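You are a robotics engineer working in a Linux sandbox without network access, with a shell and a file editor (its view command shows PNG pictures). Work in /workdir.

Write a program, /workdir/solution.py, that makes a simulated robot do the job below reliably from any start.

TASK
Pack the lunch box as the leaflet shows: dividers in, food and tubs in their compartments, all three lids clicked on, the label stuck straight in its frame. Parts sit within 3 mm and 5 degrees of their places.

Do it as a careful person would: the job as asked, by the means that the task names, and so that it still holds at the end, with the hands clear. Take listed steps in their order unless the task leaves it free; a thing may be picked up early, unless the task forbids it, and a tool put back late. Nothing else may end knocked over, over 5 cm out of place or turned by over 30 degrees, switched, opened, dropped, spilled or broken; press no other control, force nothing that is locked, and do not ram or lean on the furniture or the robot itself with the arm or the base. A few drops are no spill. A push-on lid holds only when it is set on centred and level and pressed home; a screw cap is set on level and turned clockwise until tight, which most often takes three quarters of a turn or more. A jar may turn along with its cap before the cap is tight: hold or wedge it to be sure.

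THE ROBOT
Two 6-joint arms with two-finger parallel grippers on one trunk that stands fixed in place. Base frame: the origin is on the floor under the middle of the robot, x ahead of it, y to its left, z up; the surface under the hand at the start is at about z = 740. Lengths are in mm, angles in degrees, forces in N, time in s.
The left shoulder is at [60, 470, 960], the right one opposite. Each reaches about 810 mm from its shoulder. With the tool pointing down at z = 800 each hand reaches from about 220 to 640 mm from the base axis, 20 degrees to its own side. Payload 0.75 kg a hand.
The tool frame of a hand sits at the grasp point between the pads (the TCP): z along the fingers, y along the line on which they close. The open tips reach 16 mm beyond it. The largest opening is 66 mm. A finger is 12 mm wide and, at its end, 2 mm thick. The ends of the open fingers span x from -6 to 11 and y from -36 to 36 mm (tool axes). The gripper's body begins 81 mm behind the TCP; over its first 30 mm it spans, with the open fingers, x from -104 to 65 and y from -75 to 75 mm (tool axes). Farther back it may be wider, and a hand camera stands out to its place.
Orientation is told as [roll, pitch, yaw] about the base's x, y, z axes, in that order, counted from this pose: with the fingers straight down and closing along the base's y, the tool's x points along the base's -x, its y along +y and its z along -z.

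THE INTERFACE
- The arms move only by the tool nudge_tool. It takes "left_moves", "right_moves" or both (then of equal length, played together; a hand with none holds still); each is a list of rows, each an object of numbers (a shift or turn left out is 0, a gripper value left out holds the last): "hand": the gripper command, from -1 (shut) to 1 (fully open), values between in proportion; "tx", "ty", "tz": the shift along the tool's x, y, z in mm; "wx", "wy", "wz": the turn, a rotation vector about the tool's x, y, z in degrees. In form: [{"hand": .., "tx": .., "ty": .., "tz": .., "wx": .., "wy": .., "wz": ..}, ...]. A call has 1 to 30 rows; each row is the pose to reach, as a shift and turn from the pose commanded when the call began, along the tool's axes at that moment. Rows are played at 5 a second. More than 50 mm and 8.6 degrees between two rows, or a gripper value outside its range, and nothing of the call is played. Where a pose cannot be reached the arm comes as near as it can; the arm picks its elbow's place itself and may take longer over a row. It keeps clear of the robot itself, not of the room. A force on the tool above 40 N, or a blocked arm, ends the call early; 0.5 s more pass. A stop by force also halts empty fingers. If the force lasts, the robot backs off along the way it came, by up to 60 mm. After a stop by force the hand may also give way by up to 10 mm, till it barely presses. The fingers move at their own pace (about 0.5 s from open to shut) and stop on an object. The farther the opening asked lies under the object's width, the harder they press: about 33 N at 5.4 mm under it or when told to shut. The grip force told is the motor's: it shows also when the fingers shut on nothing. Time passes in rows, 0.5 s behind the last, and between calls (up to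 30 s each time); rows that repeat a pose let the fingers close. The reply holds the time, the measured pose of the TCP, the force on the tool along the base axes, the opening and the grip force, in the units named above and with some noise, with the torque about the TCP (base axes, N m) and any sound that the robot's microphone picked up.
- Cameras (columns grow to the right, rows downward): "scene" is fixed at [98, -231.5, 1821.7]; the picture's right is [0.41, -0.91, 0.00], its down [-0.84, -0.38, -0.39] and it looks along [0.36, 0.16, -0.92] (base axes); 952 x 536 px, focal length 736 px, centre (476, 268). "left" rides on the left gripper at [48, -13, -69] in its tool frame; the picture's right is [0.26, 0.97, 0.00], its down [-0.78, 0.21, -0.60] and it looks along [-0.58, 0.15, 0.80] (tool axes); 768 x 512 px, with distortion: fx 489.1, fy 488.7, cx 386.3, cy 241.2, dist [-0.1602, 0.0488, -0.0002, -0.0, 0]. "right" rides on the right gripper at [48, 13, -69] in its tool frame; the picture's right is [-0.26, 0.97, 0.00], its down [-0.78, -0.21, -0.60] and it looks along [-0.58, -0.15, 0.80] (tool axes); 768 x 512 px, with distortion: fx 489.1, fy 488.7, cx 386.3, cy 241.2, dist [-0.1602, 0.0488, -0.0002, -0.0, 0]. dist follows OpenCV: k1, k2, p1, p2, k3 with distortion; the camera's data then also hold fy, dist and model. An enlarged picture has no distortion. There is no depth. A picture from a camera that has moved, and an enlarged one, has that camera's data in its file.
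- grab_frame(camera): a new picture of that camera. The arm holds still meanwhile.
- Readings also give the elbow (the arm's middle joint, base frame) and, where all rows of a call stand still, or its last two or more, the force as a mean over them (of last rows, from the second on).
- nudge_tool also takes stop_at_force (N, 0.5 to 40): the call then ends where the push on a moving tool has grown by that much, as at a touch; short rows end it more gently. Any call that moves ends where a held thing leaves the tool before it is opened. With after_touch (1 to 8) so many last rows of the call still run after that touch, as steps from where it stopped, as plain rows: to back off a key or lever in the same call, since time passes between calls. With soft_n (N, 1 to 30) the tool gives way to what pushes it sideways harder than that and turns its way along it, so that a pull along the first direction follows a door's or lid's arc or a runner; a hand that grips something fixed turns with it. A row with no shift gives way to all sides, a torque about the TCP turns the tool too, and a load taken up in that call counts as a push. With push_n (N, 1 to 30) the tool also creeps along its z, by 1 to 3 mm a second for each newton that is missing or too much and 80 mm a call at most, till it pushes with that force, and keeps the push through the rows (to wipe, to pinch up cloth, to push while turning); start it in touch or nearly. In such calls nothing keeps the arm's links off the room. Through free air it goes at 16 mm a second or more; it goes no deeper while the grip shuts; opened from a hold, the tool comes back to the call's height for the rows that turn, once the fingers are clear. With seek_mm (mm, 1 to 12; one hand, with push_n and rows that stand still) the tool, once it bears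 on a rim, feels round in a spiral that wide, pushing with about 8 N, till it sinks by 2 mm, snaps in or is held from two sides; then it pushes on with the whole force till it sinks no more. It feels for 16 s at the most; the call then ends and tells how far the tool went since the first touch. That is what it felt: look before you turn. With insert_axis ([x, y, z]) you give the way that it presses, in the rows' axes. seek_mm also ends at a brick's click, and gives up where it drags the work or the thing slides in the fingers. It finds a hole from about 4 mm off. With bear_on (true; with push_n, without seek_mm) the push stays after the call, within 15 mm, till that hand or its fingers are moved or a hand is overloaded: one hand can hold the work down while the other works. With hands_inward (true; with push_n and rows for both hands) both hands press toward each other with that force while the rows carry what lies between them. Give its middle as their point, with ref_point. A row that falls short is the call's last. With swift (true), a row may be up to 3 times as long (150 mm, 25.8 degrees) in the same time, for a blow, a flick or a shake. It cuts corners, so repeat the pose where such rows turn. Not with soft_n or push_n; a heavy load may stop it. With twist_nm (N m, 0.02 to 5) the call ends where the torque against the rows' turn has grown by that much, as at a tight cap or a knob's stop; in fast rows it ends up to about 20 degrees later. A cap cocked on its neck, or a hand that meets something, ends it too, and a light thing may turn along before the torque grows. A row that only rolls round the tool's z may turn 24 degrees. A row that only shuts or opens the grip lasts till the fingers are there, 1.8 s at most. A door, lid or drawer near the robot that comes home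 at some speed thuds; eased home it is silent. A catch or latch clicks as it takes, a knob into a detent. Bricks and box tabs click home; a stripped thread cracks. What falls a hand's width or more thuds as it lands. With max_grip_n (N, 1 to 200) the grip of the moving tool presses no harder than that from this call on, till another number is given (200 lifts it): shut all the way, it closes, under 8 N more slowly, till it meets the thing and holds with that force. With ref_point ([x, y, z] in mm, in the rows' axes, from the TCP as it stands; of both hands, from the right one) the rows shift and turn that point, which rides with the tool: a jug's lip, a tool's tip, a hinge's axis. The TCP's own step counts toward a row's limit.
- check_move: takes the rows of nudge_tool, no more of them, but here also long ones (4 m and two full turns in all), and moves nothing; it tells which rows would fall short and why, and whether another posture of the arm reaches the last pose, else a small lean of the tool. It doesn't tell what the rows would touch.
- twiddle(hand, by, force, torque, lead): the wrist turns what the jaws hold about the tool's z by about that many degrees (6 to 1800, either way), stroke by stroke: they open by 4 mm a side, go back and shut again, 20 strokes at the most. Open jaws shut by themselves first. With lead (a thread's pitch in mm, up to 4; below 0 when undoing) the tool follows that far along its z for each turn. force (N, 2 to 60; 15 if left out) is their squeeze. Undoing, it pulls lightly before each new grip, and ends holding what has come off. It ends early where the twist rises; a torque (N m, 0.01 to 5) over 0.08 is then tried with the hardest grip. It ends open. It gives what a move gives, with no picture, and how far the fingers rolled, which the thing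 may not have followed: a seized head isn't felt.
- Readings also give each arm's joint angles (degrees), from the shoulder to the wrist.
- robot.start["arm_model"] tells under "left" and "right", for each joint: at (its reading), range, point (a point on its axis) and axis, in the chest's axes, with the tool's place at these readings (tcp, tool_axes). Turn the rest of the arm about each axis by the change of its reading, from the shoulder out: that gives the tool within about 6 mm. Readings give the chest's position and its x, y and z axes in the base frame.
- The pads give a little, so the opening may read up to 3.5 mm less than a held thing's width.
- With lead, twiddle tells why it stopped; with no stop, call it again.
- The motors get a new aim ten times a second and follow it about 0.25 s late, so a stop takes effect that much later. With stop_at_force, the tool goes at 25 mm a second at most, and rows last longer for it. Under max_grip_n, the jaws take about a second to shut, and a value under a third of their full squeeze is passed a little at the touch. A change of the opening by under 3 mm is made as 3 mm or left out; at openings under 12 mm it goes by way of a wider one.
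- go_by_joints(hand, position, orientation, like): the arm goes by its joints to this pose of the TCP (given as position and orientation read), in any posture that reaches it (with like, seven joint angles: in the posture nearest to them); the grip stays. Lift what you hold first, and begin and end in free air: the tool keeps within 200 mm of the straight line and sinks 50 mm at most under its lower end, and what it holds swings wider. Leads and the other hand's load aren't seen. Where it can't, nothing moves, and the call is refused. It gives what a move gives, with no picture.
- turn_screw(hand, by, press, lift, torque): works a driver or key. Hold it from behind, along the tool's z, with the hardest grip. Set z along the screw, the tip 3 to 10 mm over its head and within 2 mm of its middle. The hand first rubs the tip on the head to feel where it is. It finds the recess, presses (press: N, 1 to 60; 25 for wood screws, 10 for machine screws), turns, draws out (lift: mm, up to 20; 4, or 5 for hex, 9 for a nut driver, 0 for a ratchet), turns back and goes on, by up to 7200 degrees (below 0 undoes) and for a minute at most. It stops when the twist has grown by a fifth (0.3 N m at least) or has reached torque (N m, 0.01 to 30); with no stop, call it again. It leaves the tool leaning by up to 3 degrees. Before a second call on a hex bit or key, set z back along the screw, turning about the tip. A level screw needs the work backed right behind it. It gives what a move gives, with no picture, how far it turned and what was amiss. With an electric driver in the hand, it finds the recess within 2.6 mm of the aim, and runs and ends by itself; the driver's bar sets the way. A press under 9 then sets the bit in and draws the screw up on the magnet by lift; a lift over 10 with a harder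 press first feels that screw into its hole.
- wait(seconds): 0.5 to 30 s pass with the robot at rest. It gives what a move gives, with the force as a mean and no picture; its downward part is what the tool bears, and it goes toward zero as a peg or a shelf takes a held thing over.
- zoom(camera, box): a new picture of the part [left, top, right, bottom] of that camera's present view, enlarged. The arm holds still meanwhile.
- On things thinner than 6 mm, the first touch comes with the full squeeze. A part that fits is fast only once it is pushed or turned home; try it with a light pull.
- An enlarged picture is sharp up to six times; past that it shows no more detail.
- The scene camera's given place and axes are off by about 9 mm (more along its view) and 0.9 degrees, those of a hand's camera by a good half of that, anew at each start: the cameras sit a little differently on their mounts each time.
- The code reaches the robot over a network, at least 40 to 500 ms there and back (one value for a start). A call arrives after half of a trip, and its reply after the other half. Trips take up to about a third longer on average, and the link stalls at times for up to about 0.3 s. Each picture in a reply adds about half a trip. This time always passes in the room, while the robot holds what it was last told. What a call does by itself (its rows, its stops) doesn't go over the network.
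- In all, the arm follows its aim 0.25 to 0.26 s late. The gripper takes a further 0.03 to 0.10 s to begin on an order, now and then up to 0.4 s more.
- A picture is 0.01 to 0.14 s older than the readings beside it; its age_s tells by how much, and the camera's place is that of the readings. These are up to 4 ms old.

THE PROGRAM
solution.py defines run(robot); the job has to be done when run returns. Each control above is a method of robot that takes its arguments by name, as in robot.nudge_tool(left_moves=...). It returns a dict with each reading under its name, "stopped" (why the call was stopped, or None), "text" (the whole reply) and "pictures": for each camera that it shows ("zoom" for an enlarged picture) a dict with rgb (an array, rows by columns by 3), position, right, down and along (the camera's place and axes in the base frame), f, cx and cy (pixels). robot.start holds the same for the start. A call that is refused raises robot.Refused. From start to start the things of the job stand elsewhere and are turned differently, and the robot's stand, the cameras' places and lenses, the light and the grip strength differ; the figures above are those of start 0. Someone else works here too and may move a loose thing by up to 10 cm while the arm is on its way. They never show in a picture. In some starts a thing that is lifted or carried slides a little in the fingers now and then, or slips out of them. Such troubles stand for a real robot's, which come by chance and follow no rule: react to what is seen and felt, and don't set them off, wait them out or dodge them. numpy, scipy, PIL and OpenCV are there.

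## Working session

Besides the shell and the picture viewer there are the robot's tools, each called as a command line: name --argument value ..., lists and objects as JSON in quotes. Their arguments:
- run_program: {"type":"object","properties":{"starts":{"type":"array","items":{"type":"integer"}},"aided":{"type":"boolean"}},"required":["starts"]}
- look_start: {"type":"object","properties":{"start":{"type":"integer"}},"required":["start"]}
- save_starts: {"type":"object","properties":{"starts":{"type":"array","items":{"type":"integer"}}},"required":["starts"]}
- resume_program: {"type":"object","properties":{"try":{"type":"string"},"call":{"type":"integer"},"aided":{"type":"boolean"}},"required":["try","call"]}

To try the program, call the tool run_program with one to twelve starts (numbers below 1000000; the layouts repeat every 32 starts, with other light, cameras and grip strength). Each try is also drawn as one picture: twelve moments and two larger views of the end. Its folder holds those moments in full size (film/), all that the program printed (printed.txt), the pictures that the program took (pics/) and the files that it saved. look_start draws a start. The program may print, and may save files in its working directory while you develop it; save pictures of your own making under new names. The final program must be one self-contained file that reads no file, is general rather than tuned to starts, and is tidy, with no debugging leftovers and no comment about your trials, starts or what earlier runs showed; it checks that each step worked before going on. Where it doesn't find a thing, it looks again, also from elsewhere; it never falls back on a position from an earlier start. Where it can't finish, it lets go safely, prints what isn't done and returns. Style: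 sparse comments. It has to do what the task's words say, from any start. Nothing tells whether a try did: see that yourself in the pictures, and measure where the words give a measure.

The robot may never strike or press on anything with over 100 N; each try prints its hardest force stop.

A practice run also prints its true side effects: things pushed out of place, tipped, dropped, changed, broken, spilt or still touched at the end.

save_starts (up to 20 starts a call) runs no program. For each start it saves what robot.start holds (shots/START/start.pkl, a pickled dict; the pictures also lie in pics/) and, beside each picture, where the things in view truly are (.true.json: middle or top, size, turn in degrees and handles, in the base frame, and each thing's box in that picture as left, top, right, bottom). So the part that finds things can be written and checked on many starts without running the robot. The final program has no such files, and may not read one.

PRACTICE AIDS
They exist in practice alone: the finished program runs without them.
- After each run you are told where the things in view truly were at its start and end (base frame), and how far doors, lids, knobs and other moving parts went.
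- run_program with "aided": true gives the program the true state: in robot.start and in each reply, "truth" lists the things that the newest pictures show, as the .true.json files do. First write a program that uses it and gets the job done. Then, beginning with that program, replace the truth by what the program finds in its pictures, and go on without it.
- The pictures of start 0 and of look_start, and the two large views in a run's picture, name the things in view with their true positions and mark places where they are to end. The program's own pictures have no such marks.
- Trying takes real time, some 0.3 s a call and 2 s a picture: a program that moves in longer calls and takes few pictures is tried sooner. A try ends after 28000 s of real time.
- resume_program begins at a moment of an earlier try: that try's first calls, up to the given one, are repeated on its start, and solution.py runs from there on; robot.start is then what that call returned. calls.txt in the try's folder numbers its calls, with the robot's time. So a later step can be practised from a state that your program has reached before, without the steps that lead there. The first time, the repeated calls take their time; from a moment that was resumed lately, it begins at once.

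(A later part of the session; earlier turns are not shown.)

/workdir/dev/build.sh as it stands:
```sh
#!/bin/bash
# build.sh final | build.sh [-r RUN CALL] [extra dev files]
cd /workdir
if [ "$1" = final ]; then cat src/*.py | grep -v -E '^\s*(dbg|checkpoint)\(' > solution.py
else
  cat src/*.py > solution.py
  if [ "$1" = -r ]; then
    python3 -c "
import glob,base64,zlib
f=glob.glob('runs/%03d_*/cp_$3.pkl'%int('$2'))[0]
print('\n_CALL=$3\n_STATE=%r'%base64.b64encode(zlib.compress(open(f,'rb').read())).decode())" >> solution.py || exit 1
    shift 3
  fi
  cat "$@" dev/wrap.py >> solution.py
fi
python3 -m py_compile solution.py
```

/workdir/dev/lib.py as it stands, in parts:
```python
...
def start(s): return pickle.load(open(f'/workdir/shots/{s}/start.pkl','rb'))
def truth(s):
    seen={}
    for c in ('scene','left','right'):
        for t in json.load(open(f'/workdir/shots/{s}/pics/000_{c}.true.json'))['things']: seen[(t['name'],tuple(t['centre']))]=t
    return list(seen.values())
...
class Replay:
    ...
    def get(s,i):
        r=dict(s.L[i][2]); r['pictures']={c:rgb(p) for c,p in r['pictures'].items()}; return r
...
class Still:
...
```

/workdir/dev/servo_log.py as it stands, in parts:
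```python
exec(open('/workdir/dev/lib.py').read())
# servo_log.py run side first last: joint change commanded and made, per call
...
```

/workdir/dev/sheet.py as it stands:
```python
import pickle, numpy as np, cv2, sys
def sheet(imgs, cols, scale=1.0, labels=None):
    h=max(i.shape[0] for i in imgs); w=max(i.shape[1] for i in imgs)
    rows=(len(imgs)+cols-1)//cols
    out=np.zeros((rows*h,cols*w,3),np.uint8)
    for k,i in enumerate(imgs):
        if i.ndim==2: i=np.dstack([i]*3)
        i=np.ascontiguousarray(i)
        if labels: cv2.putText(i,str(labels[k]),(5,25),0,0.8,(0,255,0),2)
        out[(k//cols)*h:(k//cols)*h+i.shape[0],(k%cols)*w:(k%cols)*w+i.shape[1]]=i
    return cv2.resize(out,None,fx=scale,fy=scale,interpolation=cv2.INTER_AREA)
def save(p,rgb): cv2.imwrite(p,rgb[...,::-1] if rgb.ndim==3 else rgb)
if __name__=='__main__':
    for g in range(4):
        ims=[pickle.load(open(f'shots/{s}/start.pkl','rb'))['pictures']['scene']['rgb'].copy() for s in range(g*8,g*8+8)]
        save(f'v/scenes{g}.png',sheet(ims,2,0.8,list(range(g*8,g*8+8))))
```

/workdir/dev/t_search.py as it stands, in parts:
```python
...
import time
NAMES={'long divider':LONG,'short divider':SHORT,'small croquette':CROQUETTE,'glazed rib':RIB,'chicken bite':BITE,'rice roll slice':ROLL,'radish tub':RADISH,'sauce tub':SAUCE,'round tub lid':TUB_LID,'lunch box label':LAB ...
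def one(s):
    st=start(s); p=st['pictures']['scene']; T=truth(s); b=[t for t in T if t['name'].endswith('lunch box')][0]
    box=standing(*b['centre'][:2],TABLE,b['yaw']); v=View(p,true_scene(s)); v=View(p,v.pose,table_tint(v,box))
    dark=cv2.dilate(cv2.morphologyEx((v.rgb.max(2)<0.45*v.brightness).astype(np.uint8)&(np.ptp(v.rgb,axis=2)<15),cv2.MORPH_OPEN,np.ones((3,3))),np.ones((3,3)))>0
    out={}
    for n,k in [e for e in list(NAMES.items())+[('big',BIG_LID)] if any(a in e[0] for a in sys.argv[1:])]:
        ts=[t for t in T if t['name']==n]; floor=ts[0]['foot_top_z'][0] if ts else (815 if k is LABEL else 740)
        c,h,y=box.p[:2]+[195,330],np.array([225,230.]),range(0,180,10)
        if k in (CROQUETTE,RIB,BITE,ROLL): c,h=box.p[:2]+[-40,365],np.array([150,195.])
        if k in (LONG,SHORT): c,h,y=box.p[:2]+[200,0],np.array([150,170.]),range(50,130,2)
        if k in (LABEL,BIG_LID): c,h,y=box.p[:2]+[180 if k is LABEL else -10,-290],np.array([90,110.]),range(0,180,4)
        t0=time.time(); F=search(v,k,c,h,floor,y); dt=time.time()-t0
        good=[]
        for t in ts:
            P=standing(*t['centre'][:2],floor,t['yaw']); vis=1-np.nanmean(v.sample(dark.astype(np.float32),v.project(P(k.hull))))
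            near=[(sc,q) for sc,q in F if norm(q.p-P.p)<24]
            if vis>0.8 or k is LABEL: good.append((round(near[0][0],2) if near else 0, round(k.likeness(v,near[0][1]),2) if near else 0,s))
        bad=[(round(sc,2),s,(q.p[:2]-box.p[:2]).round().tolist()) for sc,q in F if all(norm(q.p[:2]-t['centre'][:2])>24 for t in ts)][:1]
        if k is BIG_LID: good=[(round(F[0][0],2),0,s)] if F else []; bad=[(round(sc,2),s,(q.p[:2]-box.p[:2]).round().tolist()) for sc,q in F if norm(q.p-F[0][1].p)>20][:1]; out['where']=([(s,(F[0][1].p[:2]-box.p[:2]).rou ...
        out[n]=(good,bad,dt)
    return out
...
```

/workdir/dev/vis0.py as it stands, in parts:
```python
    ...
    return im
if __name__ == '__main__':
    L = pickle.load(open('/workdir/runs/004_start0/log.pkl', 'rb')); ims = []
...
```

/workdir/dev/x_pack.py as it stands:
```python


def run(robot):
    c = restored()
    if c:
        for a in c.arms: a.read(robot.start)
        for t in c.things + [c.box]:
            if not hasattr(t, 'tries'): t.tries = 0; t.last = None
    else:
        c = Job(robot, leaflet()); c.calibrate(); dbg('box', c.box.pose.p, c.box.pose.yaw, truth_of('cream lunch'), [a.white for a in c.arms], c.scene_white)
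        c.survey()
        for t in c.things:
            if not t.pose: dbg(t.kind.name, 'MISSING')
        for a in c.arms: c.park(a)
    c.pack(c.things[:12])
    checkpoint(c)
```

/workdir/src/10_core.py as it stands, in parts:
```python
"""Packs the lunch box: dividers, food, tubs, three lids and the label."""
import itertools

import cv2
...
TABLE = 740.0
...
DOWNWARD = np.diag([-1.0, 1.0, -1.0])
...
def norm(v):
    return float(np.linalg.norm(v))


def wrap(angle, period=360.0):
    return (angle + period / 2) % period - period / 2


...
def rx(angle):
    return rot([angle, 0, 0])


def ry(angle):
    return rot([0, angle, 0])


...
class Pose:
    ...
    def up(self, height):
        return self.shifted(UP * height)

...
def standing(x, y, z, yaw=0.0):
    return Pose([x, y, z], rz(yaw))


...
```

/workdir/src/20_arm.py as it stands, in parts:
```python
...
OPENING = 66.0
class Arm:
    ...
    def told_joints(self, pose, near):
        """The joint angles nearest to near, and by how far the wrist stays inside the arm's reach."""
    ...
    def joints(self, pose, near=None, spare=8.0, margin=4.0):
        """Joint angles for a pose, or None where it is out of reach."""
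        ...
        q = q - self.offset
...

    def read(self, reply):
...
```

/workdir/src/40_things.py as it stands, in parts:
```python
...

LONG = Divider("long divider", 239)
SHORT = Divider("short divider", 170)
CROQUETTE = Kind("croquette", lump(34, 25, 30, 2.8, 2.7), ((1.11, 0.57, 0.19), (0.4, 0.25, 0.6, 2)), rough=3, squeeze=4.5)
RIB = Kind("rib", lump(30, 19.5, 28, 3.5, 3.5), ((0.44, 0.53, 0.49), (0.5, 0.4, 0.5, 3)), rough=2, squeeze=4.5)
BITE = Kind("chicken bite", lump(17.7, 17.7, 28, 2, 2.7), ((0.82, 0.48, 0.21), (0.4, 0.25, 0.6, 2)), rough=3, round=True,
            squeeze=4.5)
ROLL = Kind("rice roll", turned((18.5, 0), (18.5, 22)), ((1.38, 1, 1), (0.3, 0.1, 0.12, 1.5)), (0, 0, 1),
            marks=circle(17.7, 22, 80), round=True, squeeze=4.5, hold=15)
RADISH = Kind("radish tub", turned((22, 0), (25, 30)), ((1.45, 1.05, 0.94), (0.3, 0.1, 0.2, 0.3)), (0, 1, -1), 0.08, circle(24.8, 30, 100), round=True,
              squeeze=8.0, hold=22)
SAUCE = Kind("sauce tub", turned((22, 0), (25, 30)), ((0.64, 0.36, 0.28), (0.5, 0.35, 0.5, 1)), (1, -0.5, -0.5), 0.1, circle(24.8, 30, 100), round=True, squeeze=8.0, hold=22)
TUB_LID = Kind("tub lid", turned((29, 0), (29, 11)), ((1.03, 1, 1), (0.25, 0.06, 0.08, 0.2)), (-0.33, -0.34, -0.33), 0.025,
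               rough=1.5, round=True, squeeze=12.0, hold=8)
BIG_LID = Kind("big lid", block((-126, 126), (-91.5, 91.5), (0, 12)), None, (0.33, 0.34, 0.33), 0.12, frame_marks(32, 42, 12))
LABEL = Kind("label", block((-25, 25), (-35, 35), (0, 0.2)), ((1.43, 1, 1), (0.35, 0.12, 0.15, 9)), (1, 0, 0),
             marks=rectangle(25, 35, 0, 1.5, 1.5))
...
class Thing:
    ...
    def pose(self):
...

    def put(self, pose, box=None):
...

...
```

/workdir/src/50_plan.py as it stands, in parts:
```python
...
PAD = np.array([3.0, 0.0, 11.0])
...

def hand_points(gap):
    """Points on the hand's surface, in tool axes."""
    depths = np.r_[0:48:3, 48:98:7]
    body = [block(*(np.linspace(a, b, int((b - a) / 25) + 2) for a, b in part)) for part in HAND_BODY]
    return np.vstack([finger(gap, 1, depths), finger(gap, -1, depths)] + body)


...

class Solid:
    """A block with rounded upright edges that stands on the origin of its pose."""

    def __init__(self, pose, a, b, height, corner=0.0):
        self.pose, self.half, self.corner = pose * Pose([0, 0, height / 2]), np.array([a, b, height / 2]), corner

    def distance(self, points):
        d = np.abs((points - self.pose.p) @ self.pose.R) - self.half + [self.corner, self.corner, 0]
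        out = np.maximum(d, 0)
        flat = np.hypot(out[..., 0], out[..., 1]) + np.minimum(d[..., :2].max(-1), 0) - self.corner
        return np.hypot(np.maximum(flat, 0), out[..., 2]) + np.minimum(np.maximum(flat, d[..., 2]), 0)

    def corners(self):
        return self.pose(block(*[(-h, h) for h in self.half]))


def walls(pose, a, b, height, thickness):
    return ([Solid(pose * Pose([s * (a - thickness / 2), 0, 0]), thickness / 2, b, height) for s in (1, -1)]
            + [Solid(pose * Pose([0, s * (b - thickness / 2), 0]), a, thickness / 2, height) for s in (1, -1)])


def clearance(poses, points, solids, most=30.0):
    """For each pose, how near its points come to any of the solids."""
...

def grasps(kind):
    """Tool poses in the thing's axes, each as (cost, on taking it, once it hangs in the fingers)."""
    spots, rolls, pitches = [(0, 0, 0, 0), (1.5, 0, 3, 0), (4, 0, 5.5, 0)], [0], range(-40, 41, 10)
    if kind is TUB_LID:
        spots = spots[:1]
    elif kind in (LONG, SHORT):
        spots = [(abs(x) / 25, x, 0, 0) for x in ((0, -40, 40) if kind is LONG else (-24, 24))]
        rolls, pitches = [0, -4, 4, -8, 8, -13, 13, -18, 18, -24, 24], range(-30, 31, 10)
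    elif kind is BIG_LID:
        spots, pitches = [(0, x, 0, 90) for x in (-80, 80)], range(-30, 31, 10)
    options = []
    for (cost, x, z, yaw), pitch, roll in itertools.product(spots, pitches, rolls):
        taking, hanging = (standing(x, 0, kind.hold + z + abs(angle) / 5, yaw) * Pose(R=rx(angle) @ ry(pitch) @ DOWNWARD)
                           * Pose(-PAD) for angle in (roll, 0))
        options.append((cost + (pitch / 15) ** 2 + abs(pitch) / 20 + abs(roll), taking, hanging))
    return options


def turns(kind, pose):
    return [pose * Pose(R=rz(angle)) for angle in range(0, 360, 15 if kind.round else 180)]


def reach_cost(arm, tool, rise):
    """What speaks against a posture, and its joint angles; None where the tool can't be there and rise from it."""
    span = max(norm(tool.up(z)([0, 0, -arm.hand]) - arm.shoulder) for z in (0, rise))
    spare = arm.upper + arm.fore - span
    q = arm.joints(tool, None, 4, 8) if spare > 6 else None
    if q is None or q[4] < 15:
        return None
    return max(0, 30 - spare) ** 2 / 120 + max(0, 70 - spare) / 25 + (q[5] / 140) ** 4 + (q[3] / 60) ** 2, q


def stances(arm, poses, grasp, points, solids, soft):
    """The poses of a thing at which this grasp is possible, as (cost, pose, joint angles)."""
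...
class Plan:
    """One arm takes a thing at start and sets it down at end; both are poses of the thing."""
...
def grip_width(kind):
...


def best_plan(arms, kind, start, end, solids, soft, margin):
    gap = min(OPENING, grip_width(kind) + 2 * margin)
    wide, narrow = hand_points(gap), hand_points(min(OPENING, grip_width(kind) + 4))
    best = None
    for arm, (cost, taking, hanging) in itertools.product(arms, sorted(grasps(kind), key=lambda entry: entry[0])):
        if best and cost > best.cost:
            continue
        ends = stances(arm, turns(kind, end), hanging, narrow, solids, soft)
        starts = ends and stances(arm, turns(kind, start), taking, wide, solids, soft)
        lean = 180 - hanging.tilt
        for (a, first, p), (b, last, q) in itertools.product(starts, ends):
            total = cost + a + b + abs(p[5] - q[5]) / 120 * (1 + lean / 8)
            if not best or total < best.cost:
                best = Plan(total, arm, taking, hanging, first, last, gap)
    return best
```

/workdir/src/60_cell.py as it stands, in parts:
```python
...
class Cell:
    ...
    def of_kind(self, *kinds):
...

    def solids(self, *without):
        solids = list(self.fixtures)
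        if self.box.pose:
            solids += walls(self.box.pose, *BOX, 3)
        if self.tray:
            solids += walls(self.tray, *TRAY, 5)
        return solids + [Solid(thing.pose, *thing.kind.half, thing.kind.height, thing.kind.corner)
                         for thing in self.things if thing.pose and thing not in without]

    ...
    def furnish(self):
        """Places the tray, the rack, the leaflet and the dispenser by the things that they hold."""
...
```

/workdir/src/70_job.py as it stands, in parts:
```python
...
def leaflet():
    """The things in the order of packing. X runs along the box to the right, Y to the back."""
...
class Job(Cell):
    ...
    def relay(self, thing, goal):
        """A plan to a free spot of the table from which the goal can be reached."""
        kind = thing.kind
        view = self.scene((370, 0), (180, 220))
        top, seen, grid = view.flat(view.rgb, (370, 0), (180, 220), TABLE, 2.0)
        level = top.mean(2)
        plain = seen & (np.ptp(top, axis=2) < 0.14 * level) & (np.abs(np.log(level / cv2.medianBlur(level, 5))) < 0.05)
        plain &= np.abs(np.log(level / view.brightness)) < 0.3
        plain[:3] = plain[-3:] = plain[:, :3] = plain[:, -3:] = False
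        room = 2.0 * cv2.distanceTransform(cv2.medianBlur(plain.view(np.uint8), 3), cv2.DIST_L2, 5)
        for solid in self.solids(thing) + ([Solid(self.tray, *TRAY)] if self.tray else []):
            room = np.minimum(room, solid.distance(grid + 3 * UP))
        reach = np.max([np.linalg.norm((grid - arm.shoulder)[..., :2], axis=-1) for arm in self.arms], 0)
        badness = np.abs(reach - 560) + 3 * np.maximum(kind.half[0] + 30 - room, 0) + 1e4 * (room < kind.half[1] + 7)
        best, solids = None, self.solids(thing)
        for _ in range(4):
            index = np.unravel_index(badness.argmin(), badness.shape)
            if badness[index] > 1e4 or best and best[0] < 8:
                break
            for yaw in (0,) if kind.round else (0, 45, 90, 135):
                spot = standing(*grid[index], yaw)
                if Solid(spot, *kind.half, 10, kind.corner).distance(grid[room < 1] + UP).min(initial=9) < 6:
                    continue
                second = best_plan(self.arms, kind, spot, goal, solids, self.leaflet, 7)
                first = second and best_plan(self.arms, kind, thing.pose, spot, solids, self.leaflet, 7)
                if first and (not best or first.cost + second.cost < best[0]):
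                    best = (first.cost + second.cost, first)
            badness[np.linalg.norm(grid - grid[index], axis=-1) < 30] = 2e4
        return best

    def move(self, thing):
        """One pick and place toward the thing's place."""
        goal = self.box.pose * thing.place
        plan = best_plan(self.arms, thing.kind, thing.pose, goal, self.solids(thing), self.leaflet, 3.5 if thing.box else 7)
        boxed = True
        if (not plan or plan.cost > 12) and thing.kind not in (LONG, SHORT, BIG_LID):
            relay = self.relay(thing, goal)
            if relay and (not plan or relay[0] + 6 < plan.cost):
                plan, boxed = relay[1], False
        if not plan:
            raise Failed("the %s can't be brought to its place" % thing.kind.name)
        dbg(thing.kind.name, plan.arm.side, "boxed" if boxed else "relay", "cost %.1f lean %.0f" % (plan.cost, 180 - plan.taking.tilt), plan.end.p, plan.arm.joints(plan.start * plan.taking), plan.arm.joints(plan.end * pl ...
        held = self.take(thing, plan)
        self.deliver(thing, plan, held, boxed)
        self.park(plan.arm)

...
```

```bash
cd /workdir; python3 - <<'E'
p='/workdir/src/50_plan.py'; s=open(p).read()
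old=s[s.index('class Solid:'):s.index('    def corners')]
new='''class Solid:
    """A block that stands on the origin of its pose; corner rounds its upright edges and bevel its level ones."""

    def __init__(self, pose, a, b, height, corner=0.0, bevel=0.0):
        self.pose, self.half = pose * Pose([0, 0, height / 2]), np.array([a, b, height / 2])
        self.corner, self.bevel = corner, bevel

    def distance(self, points):
        d = np.abs((points - self.pose.p) @ self.pose.R) - self.half + [self.corner, self.corner, self.bevel]
        out = np.maximum(d, 0)
        flat = np.hypot(out[..., 0], out[..., 1]) + np.minimum(d[..., :2].max(-1), 0) - self.corner + self.bevel
        return np.hypot(np.maximum(flat, 0), out[..., 2]) + np.minimum(np.maximum(flat, d[..., 2]), 0) - self.bevel

'''
s=s.replace(old,new)
s=s.replace('''def walls(pose''','''PLATFORM = Solid(standing(-124, 0, 0), 300, 650, 862)


def solid_of(kind, pose):
    return Solid(pose, *kind.half, kind.height, kind.corner, 11.0 * (kind.rough > 1.5))


def walls(pose''')
old=s[s.index('def grasps(kind)'):s.index('def turns(')]
new='''def grasps(kind):
    """Tool poses in the thing's axes, each as (cost, on taking it, once it hangs in the fingers)."""
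    spots, rolls, pitches = [(0, 0, 0, 0), (1.5, 0, 3, 0), (4, 0, 5.5, 0)], [0], range(-40, 41, 10)
    upright = kind in (LONG, SHORT)
    if kind is TUB_LID:
        spots = spots[:1]
    elif upright:
        spots = [(abs(x) / 25, x, 0, 0) for x in ((0, -40, 40) if kind is LONG else (-24, 24))]
        rolls, pitches = [0, -4, 4, -8, 8, -13, 13, -18, 18, -24, 24], range(-30, 31, 10)
    elif kind is BIG_LID:
        spots, pitches = [(0, x, 0, 90) for x in (-80, 80)], range(-30, 31, 10)
    elif kind.rough > 1.5:
        rolls = [0, -10, 10, -19, 19] if kind.round else [0, -6, 6]
    options = []
    for (cost, x, z, yaw), pitch, roll in itertools.product(spots, pitches, rolls):
        rise = abs(roll) / (5 if upright else 15)
        taking = standing(x, 0, kind.hold + z + rise, yaw) * Pose(R=rx(roll) @ ry(pitch) @ DOWNWARD) * Pose(-PAD)
        hanging = standing(x, 0, kind.hold) * Pose(R=ry(pitch) @ DOWNWARD) * Pose(-PAD) if upright else taking
        cost += (pitch / 15) ** 2 + abs(pitch) / 20 + abs(roll) * (1 if upright else (1 + z) / 8)
        options.append((cost, taking, hanging))
    return options


'''
s=s.replace(old,new)
s=s.replace('''    q = arm.joints(tool, None, 4, 8) if spare > 6 else None
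    if q is None or q[4] < 15:
        return None
    return max(0, 30 - spare) ** 2 / 120 + max(0, 70 - spare) / 25 + (q[5] / 140) ** 4 + (q[3] / 60) ** 2, q''',
'''    q = arm.joints(tool, None, 4, 8) if 6 < spare < 385 else None
    if q is None or q[4] < 15:
        return None
    return max(0, 30 - spare) ** 2 / 120 + max(0, 70 - spare) / 25 + (q[5] / 140) ** 4 + (q[3] / 60) ** 2, q''')
old=s[s.index('def best_plan'):]
new='''def best_plan(arms, kind, start, end, solids, soft, margins=(7, 4)):
    """The cheapest way to bring a thing from start to end; margins are the fingers' play on each side as they take it."""
    best, narrow = None, hand_points(min(OPENING, grip_width(kind) + 4))
    for (cost, taking, hanging), arm in itertools.product(sorted(grasps(kind), key=lambda entry: entry[0]), arms):
        if best and cost > best.cost:
            break
        ends = [entry for entry in stances(arm, turns(kind, end), hanging, narrow, solids, soft)
                if not best or cost + entry[0] < best.cost]
        lean = 180 - hanging.tilt
        for extra, margin in enumerate(margins if ends else ()):
            gap = min(OPENING, grip_width(kind) + 2 * margin)
            starts = stances(arm, turns(kind, start), taking, hand_points(gap), solids, soft)
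            for (a, first, p), (b, last, q) in itertools.product(starts, ends):
                total = cost + 2 * extra + a + b + abs(p[5] - q[5]) / 120 * (1 + lean / 8)
                if not best or total < best.cost:
                    best = Plan(total, arm, taking, hanging, first, last, gap)
            if not starts or min(entry[0] for entry in starts) < 2:
                break
    return best
'''
s=s.replace(old,new)
s=s.replace("            if not starts or min(entry[0] for entry in starts) < 2:\n","            if starts and min(entry[0] for entry in starts) < 2:\n")
open(p,'w').write(s)
p='/workdir/src/60_cell.py'; s=open(p).read()
s=s.replace("solids = list(self.fixtures)\n","solids = self.fixtures + [PLATFORM]\n")
s=s.replace('''        return solids + [Solid(thing.pose, *thing.kind.half, thing.kind.height, thing.kind.corner)
                         for thing in self.things if thing.pose and thing not in without]''','''        return solids + [solid_of(thing.kind, thing.pose) for thing in self.things if thing.pose and thing not in without]''')
open(p,'w').write(s)
p='/workdir/src/70_job.py'; s=open(p).read()
s=s.replace("self.leaflet, 7)","self.leaflet)").replace("self.leaflet, 3.5 if thing.box else 7)","self.leaflet, (4, 2.5) if thing.box else (7, 4))")
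open(p,'w').write(s)
E
cat > dev/t_plan.py <<'E'
exec(open('/workdir/dev/lib.py').read())
import time
NAMES={'long divider':LONG,'short divider':SHORT,'small croquette':CROQUETTE,'glazed rib':RIB,'rice roll slice':ROLL,'chicken bite':BITE,'radish tub':RADISH,'sauce tub':SAUCE,'round tub lid':TUB_LID,'lunch box label':LABEL}
def cell(s):
    c=Job(Still(start(s)),leaflet()); T=truth(s)
    b=[t for t in T if 'cream' in t['name']][0]; c.box.put(standing(*b['centre'][:2],TABLE,wrap(b['yaw']+90,180)-90)); c.home=c.box.pose.p
    for t in T:
        k=NAMES.get(t['name'])
        if k:
            th=[x for x in c.of_kind(k) if not x.pose]
            if th: th[0].put(standing(*t['centre'][:2],t['foot_top_z'][0],t['yaw']))
    c.furnish(); return c
if __name__=='__main__':
  for s in map(int,sys.argv[1:]):
    c=cell(s); print('start',s,c.box.pose.p,c.box.pose.yaw)
    for th in c.things[:14]:
        if not th.pose: continue
        t0=time.time(); goal=c.box.pose*th.place
        out=''
        for nm,st in (('direct',th.pose),('from mid',standing(330,c.box.pose.p[1]+170,TABLE,45))):
            p=best_plan(c.arms,th.kind,st,goal,c.solids(th) if nm=='direct' else [x for x in c.solids(*[t for t in c.things if not t.box]) if x.half[2]!=6],c.leaflet)
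            if p:
                tool=p.end*p.hanging; room=clearance([tool],hand_points(min(66,grip_width(th.kind)+4)),c.solids(th))[0]
                out+=' | %s %-5s cost %4.1f lean %2.0f roll %3.0f h %.0f room %.1f'%(nm,p.arm.side,p.cost,180-p.taking.tilt,np.degrees(np.arcsin(p.taking.R[2,1])),p.taking(PAD)[2],room)
            else: out+=' | %s none'%nm+' '*45
        print('  %-13s %.1fs'%(th.kind.name,time.time()-t0),out); th.put(goal,c.box)
E
python3 dev/t_plan.py 2 0 8
```

```text
start 2 [ 348. -179.  740.] -86.0
  long divider  0.1s  | direct right cost  4.4 lean 10 roll   0 h 28 room 30.0 | from mid right cost  0.9 lean  0 roll   0 h 28 room 30.0
  short divider 0.1s  | direct right cost  2.1 lean  0 roll   0 h 28 room 11.4 | from mid right cost  1.2 lean  0 roll   0 h 28 room 11.4
  short divider 0.1s  | direct right cost  3.2 lean  0 roll   0 h 28 room 11.4 | from mid right cost  1.2 lean  0 roll   0 h 28 room 11.4
  croquette     0.5s  | direct left  cost 30.5 lean 21 roll  -6 h 14 room -1.3 | from mid right cost 12.5 lean  0 roll   0 h 17 room 1.0
  rib           0.3s  | direct none                                              | from mid right cost  2.4 lean  0 roll   0 h 17 room 4.5
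  chicken bite  2.5s  | direct none                                              | from mid right cost 12.5 lean 19 roll  19 h 15 room 1.3
  chicken bite  2.5s  | direct none                                              | from mid right cost  9.8 lean 19 roll -19 h 15 room 1.3
  chicken bite  1.3s  | direct right cost 15.3 lean 20 roll   0 h 20 room 2.6 | from mid right cost  2.3 lean  0 roll   0 h 17 room 4.1
  rice roll     0.6s  | direct right cost 15.2 lean 10 roll   0 h 18 room 1.6 | from mid right cost  4.2 lean  0 roll   0 h 18 room 2.9
  rice roll     0.4s  | direct right cost  7.7 lean  0 roll   0 h 18 room 2.9 | from mid right cost  4.2 lean  0 roll   0 h 18 room 2.9
  radish tub    0.4s  | direct left  cost 35.0 lean 40 roll   0 h 25 room -0.7 | from mid right cost  2.8 lean  0 roll   0 h 25 room 3.6
  sauce tub     0.4s  | direct none                                              | from mid right cost  2.8 lean  0 roll   0 h 25 room 3.6
  tub lid       0.1s  | direct right cost 16.7 lean 20 roll   0 h 8 room 0.7 | from mid right cost  2.2 lean  0 roll   0 h 8 room 3.1
  tub lid       0.2s  | direct none                                              | from mid right cost  3.4 lean  0 roll   0 h 8 room 2.5
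start 0 [ 429. -148.  740.] -93.0
  long divider  0.8s  | direct none                                              | from mid right cost  1.9 lean  0 roll   0 h 28 room 30.0
  short divider 0.3s  | direct right cost 16.3 lean 13 roll   8 h 30 room 15.9 | from mid right cost  1.7 lean  0 roll   0 h 28 room 11.4
  short divider 0.5s  | direct right cost 27.5 lean 24 roll  24 h 33 room 13.4 | from mid right cost  1.6 lean  0 roll   0 h 28 room 11.4
  croquette     0.4s  | direct none                                              | from mid right cost 21.8 lean  0 roll   0 h 20 room 1.1
  rib           0.4s  | direct none                                              | from mid right cost  5.9 lean  0 roll   0 h 17 room 4.5
  chicken bite  2.3s  | direct none                                              | from mid right cost 11.8 lean 19 roll  19 h 15 room 1.3
  chicken bite  2.2s  | direct none                                              | from mid right cost  9.6 lean 19 roll -19 h 15 room 1.3
  chicken bite  1.9s  | direct right cost 35.8 lean 44 roll  19 h 15 room -0.9 | from mid right cost  3.3 lean  0 roll   0 h 17 room 4.1
  rice roll     0.6s  | direct left  cost 23.5 lean 20 roll   0 h 15 room -1.3 | from mid right cost  5.1 lean  0 roll   0 h 18 room 2.9
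  rice roll     0.5s  | direct right cost 16.2 lean 20 roll   0 h 18 room 0.8 | from mid right cost  5.4 lean  0 roll   0 h 18 room 2.9
  radish tub    0.5s  | direct none                                              | from mid right cost  3.8 lean  0 roll   0 h 25 room 3.6
  sauce tub     0.4s  | direct none                                              | from mid right cost  3.9 lean  0 roll   0 h 25 room 3.6
  tub lid       0.2s  | direct left  cost 29.7 lean 40 roll   0 h 8 room -1.0 | from mid right cost  3.3 lean  0 roll   0 h 8 room 3.1
  tub lid       0.2s  | direct none                                              | from mid right cost  4.5 lean  0 roll   0 h 8 room 2.5
start 8 [ 366. -174.  740.] -8.0
  long divider  0.4s  | direct right cost 12.5 lean 30 roll   0 h 28 room 27.5 | from mid right cost  0.8 lean  0 roll   0 h 28 room 30.0
  short divider 0.1s  | direct right cost  2.9 lean  0 roll   0 h 28 room 11.4 | from mid right cost  1.4 lean  0 roll   0 h 28 room 11.4
  short divider 0.1s  | direct right cost  5.6 lean 10 roll   0 h 28 room 14.4 | from mid right cost  1.5 lean  0 roll   0 h 28 room 11.4
  croquette     0.4s  | direct left  cost 33.0 lean 31 roll  -6 h 14 room -1.3 | from mid right cost 10.5 lean  0 roll   0 h 17 room 1.0
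  rib           0.3s  | direct right cost 36.8 lean 40 roll  -6 h 14 room -1.2 | from mid right cost  2.3 lean  0 roll   0 h 14 room 3.2
  chicken bite  2.2s  | direct left  cost 41.8 lean 44 roll -19 h 15 room -1.4 | from mid right cost  9.6 lean 19 roll  19 h 15 room 1.3
  chicken bite  2.2s  | direct right cost 35.9 lean 40 roll   0 h 14 room -1.4 | from mid right cost 12.2 lean 19 roll -19 h 15 room 1.3
  chicken bite  1.0s  | direct right cost 12.1 lean 20 roll   0 h 20 room 2.6 | from mid right cost  2.3 lean  0 roll   0 h 17 room 4.1
  rice roll     0.3s  | direct right cost  8.5 lean 10 roll   0 h 18 room 2.2 | from mid right cost  4.1 lean  0 roll   0 h 18 room 2.9
  rice roll     0.3s  | direct right cost  5.2 lean  0 roll   0 h 18 room 2.9 | from mid right cost  4.0 lean  0 roll   0 h 18 room 2.9
  radish tub    0.5s  | direct right cost 27.5 lean 30 roll   0 h 22 room -0.6 | from mid right cost  3.0 lean  0 roll   0 h 25 room 3.6
  sauce tub     0.4s  | direct none                                              | from mid right cost  3.2 lean  0 roll   0 h 25 room 3.6
  tub lid       0.1s  | direct none                                              | from mid right cost  2.3 lean  0 roll   0 h 8 room 3.1
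  tub lid       0.2s  | direct none                                              | from mid right cost  3.8 lean  0 roll   0 h 8 room 2.5
```

```bash
cd /workdir; python3 - <<'E'
p='/workdir/src/50_plan.py'; s=open(p).read()
s=s.replace("rolls = [0, -10, 10, -19, 19] if kind.round else [0, -6, 6]","rolls = [0, -12, 12, -23, 23] if kind.round else [0, -6, 6]")
s=s.replace("rise = abs(roll) / (5 if upright else 15)","rise = abs(roll) / (5 if upright else 9)")
s=s.replace("        options.append((cost, taking, hanging))\n","        lowest = taking(hand_points(grip_width(kind) + 8))[:, 2].min()\n        options.append((cost + 2 * max(0, 2.5 - lowest) ** 2, taking, hanging))\n")
s=s.replace("hand_points(min(OPENING, grip_width(kind) + 4))","hand_points(min(OPENING, grip_width(kind) + 2))")
s=s.replace("def hand_points(gap)","@functools.lru_cache(64)\ndef hand_points(gap)").replace("def grasps(kind)","@functools.lru_cache(None)\ndef grasps(kind)").replace("    return options\n\n\ndef turns","    return sorted(options, key=lambda entry: entry[0])\n\n\ndef turns").replace("sorted(grasps(kind), key=lambda entry: entry[0])","grasps(kind)")
open(p,'w').write(s)
p='/workdir/src/10_core.py'; s=open(p).read()
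s=s.replace("import itertools\n","import functools\nimport itertools\n",1)
open(p,'w').write(s)
E
python3 - <<'E'
exec(open('/workdir/dev/t_plan.py').read().split("if __name__")[0])
c=cell(0); th=c.things[0]; arm=c.right; goal=c.box.pose*th.place
n=0
for cost,taking,hanging in grasps(LONG):
    for P in turns(LONG,th.pose):
        rc=reach_cost(arm,P*taking,59)
        if rc:
            room=[clearance([P*taking],hand_points(11),[s],8)[0] for s in c.solids(th)]
            e=stances(arm,turns(LONG,goal),hanging,hand_points(5),c.solids(th),c.leaflet)
            n+=1
            if n<12: print(cost,rc[0],min(room),np.argmin(room),len(e))
print(n)
E
```

```text
0
```

```bash
cd /workdir; python3 - <<'E'
exec(open('/workdir/dev/t_plan.py').read().split("if __name__")[0])
c=cell(0); th=c.things[0]; arm=c.right; goal=c.box.pose*th.place
print(th.pose.p, th.pose.yaw, arm.shoulder)
L=[]
for cost,taking,hanging in grasps(LONG):
    for P in turns(LONG,th.pose):
        tool=P*taking
        span = [norm(tool.up(z)([0, 0, -arm.hand]) - arm.shoulder) for z in (0, 59)]
        L.append((max(span),cost,arm.told_joints(tool,np.zeros(6))[0]))
for e in sorted(L,key=lambda e:e[0])[:8]: print(e)
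E
```

```text
[ 673. -144.  746.] -76.0 [  60. -470.  960.]
(598.5755355109859, 28.37777777777778, array([ 19.66,  68.26,  32.35,  21.52,  55.6 , -97.13]))
(598.6917766093911, 28.37777777777778, array([19.11, 68.6 , 32.03, 21.76, 55.78, 82.25]))
(599.7996660598076, 26.544444444444444, array([22.54, 67.83, 31.81,  7.83, 55.49, 93.39]))
(600.3906554377946, 26.544444444444444, array([ 23.1 ,  68.  ,  31.27,   7.51,  55.77, -85.88]))
(601.0992537351713, 31.1, array([  16.41,   71.8 ,   27.86,   34.05,   59.97, -106.16]))
(601.9167112207032, 31.1, array([15.91, 72.79, 26.37, 34.04, 60.66, 73.69]))
(603.5572063271862, 26.77777777777778, array([22.92, 71.55, 26.07, 19.34, 57.28, 87.73]))
(603.815519923105, 26.77777777777778, array([ 23.46,  71.42,  25.95,  19.04,  57.32, -91.57]))
```

```bash
cd /workdir; python3 - <<'E'
p='/workdir/src/50_plan.py'; s=open(p).read()
s=s.replace("q = arm.joints(tool, None, 4, 8) if 6 < spare < 385 else None","q = arm.joints(tool, None, 4, np.array([8, 1, 8, 8, 8, 8])) if 4 < spare < 385 else None")
s=s.replace("rolls, pitches = [0, -4, 4, -8, 8, -13, 13, -18, 18, -24, 24], range(-30, 31, 10)","rolls, pitches = [0, -4, 4, -8, 8, -13, 13, -18, 18, -24, 24, -30, 30], range(-30, 31, 10)")
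open(p,'w').write(s)
E
python3 dev/t_plan.py 0 | head -9; dev/build.sh -r 15 138 dev/x_pack.py; ls runs/015_start2
```

```text
start 0 [ 429. -148.  740.] -93.0
  long divider  0.5s  | direct right cost 34.8 lean 26 roll -24 h 33 room 30.0 | from mid right cost  1.9 lean  0 roll   0 h 28 room 30.0
  short divider 0.2s  | direct right cost 16.3 lean 13 roll   8 h 30 room 15.9 | from mid right cost  1.7 lean  0 roll   0 h 28 room 11.4
  short divider 0.2s  | direct right cost 24.7 lean 21 roll  18 h 32 room 15.9 | from mid right cost  1.6 lean  0 roll   0 h 28 room 11.4
  croquette     0.3s  | direct left  cost 36.1 lean 31 roll  -6 h 15 room -1.5 | from mid right cost 18.5 lean  0 roll   0 h 20 room 1.1
  rib           0.2s  | direct none                                              | from mid right cost  5.7 lean  0 roll   0 h 17 room 4.5
  chicken bite  1.7s  | direct none                                              | from mid right cost  5.6 lean 25 roll -23 h 17 room 2.6
  chicken bite  1.7s  | direct none                                              | from mid right cost  4.7 lean 23 roll -23 h 17 room 3.5
  chicken bite  1.7s  | direct right cost 32.7 lean 37 roll  23 h 17 room -1.4 | from mid right cost  2.3 lean  0 roll   0 h 14 room 2.8
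calls.txt
cp_133.pkl
cp_138.pkl
dev.txt
film
film.png
log.pkl
pics
printed.txt
solution.py
views.pkl
```

```bash
cd /workdir; head -3 runs/015_start2/calls.txt | cut -c1-150; tail -23 runs/015_start2/calls.txt | cut -c1-100 | head -8; wc -l runs/015_start2/calls.txt
```

```text
1 6.4 s nudge_tool
2 12.0 s nudge_tool
3 12.5 s grab_frame
132 319.4 s nudge_tool
133 319.9 s zoom
134 320.6 s zoom
135 321.5 s zoom
136 329.2 s nudge_tool
137 329.7 s grab_frame
138 335.8 s nudge_tool
139 336.2 s zoom
154 runs/015_start2/calls.txt
```

resume_program --try "runs/015_start2" --call 138 --aided true

```text
start 2: the program ran to its end; ended at 338 s after 2 calls; force stops 0; side effects: none; picture: runs/018_start2/film.png
truly, at the start (base frame, mm): cream lunch box middle [348.0, -179.0, 765.0], turned -86.0 degrees; long divider middle [564.0, -134.0, 766.0], turned -89.0 degrees; short divider middle [494.0, -136.0, 766.0], turned -89.0 degrees; short divider middle [529.0, -135.0, 766.0], turned -89.0 degrees; small croquette middle [323.0, 278.0, 759.0], turned -85.0 degrees; glazed rib middle [332.0, 178.0, 758.0], turned -85.0 degrees; rice roll slice middle [340.0, 83.0, 755.0], turned -85.0 degrees; rice roll slice middle [264.0, 77.0, 755.0], turned -85.0 degrees; chicken bite middle [245.0, 276.0, 758.0], turned -85.0 degrees; chicken bite middle [251.0, 209.0, 758.0], turned -85.0 degrees; chicken bite middle [256.0, 142.0, 758.0], turned -85.0 degrees; radish tub middle [486.0, 236.0, 755.0], turned 91.0 degrees; sauce tub middle [589.0, 236.0, 755.0], turned -17.0 degrees; lunch box label middle [482.0, -386.0, 815.0], turned -101.0 degrees; round tub lid middle [452.0, 28.0, 745.0], turned -165.0 degrees; round tub lid middle [547.0, 131.0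, 745.0], turned 150.0 degrees
truly, at the end (base frame, mm): cream lunch box middle [353.0, -178.0, 765.0], turned -86.0 degrees; long divider middle [353.0, -178.0, 764.0], turned -86.0 degrees; short divider middle [356.0, -219.0, 764.0], turned -176.0 degrees; short divider middle [351.0, -137.0, 764.0], turned -176.0 degrees; small croquette middle [296.0, 263.0, 759.0], turned -84.0 degrees; glazed rib middle [332.0, 178.0, 758.0], turned -85.0 degrees; rice roll slice middle [340.0, 83.0, 755.0], turned -85.0 degrees; rice roll slice middle [264.0, 77.0, 755.0], turned -85.0 degrees; chicken bite middle [245.0, 276.0, 758.0], turned -85.0 degrees; chicken bite middle [251.0, 209.0, 758.0], turned -85.0 degrees; chicken bite middle [256.0, 142.0, 758.0], turned -85.0 degrees; radish tub middle [486.0, 236.0, 755.0], turned 91.0 degrees; sauce tub middle [589.0, 236.0, 755.0], turned -17.0 degrees; lunch box label middle [482.0, -386.0, 815.0], turned -101.0 degrees; round tub lid middle [452.0, 28.0, 745.0], turned -165.0 degrees; round tub lid middle [547.0, 131.0, 745.0], turned 150.0 degrees
ution.py", line 970, in distance
    d = np.abs((points - self.pose.p) @ self.pose.R) - self.half + [self.corner, self.corner, self.bevel]
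                                                                                              ^^^^^^^^^^
AttributeError: 'Solid' object has no attribute 'bevel'
```

```bash
cd /workdir; echo 'Solid.bevel = 0.0' >> dev/wrap.py; dev/build.sh -r 15 138 dev/x_pack.py
```

```text
(no output)
```

resume_program --try "runs/015_start2" --call 138 --aided true

```text
start 2: the program ran to its end; ended at 710 s after 170 calls; force stops 0; side effects: none; picture: runs/019_start2/film.png
truly, at the start (base frame, mm): cream lunch box middle [348.0, -179.0, 765.0], turned -86.0 degrees; long divider middle [564.0, -134.0, 766.0], turned -89.0 degrees; short divider middle [494.0, -136.0, 766.0], turned -89.0 degrees; short divider middle [529.0, -135.0, 766.0], turned -89.0 degrees; small croquette middle [323.0, 278.0, 759.0], turned -85.0 degrees; glazed rib middle [332.0, 178.0, 758.0], turned -85.0 degrees; rice roll slice middle [340.0, 83.0, 755.0], turned -85.0 degrees; rice roll slice middle [264.0, 77.0, 755.0], turned -85.0 degrees; chicken bite middle [245.0, 276.0, 758.0], turned -85.0 degrees; chicken bite middle [251.0, 209.0, 758.0], turned -85.0 degrees; chicken bite middle [256.0, 142.0, 758.0], turned -85.0 degrees; radish tub middle [486.0, 236.0, 755.0], turned 91.0 degrees; sauce tub middle [589.0, 236.0, 755.0], turned -17.0 degrees; lunch box label middle [482.0, -386.0, 815.0], turned -101.0 degrees; round tub lid middle [452.0, 28.0, 745.0], turned -165.0 degrees; round tub lid middle [547.0, 131.0, 745.0], turned 150.0 degrees
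truly, at the end (base frame, mm): cream lunch box middle [356.0, -174.0, 765.0], turned -88.0 degrees; long divider middle [356.0, -175.0, 764.0], turned -88.0 degrees; short divider middle [358.0, -215.0, 764.0], turned -178.0 degrees; short divider middle [355.0, -134.0, 764.0], turned -178.0 degrees; small croquette middle [397.0, -92.0, 759.0], turned -87.0 degrees; glazed rib middle [332.0, 178.0, 758.0], turned -85.0 degrees; rice roll slice middle [340.0, 83.0, 755.0], turned -85.0 degrees; rice roll slice middle [264.0, 77.0, 755.0], turned -85.0 degrees; chicken bite middle [245.0, 276.0, 758.0], turned -85.0 degrees; chicken bite middle [251.0, 209.0, 758.0], turned -85.0 degrees; chicken bite middle [256.0, 142.0, 758.0], turned -85.0 degrees; radish tub middle [486.0, 236.0, 755.0], turned 91.0 degrees; sauce tub middle [589.0, 236.0, 755.0], turned -17.0 degrees; lunch box label middle [482.0, -386.0, 815.0], turned -101.0 degrees; round tub lid middle [452.0, 28.0, 745.0], turned -165.0 degrees; round tub lid middle [547.0, 131.0, 745.0], turned 150.0 degrees
; _run(_R[0])
                         ~~~~^^^^^^^
  File "solution.py", line 1594, in run
    c.pack(c.things[:12])
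    ~~~~~~^^^^^^^^^^^^^^^
  File "solution.py", line 1564, in pack
    raise Failed("the %s isn't in its place" % thing.kind.name)
<run_path>.Failed: the croquette isn't in its place
```

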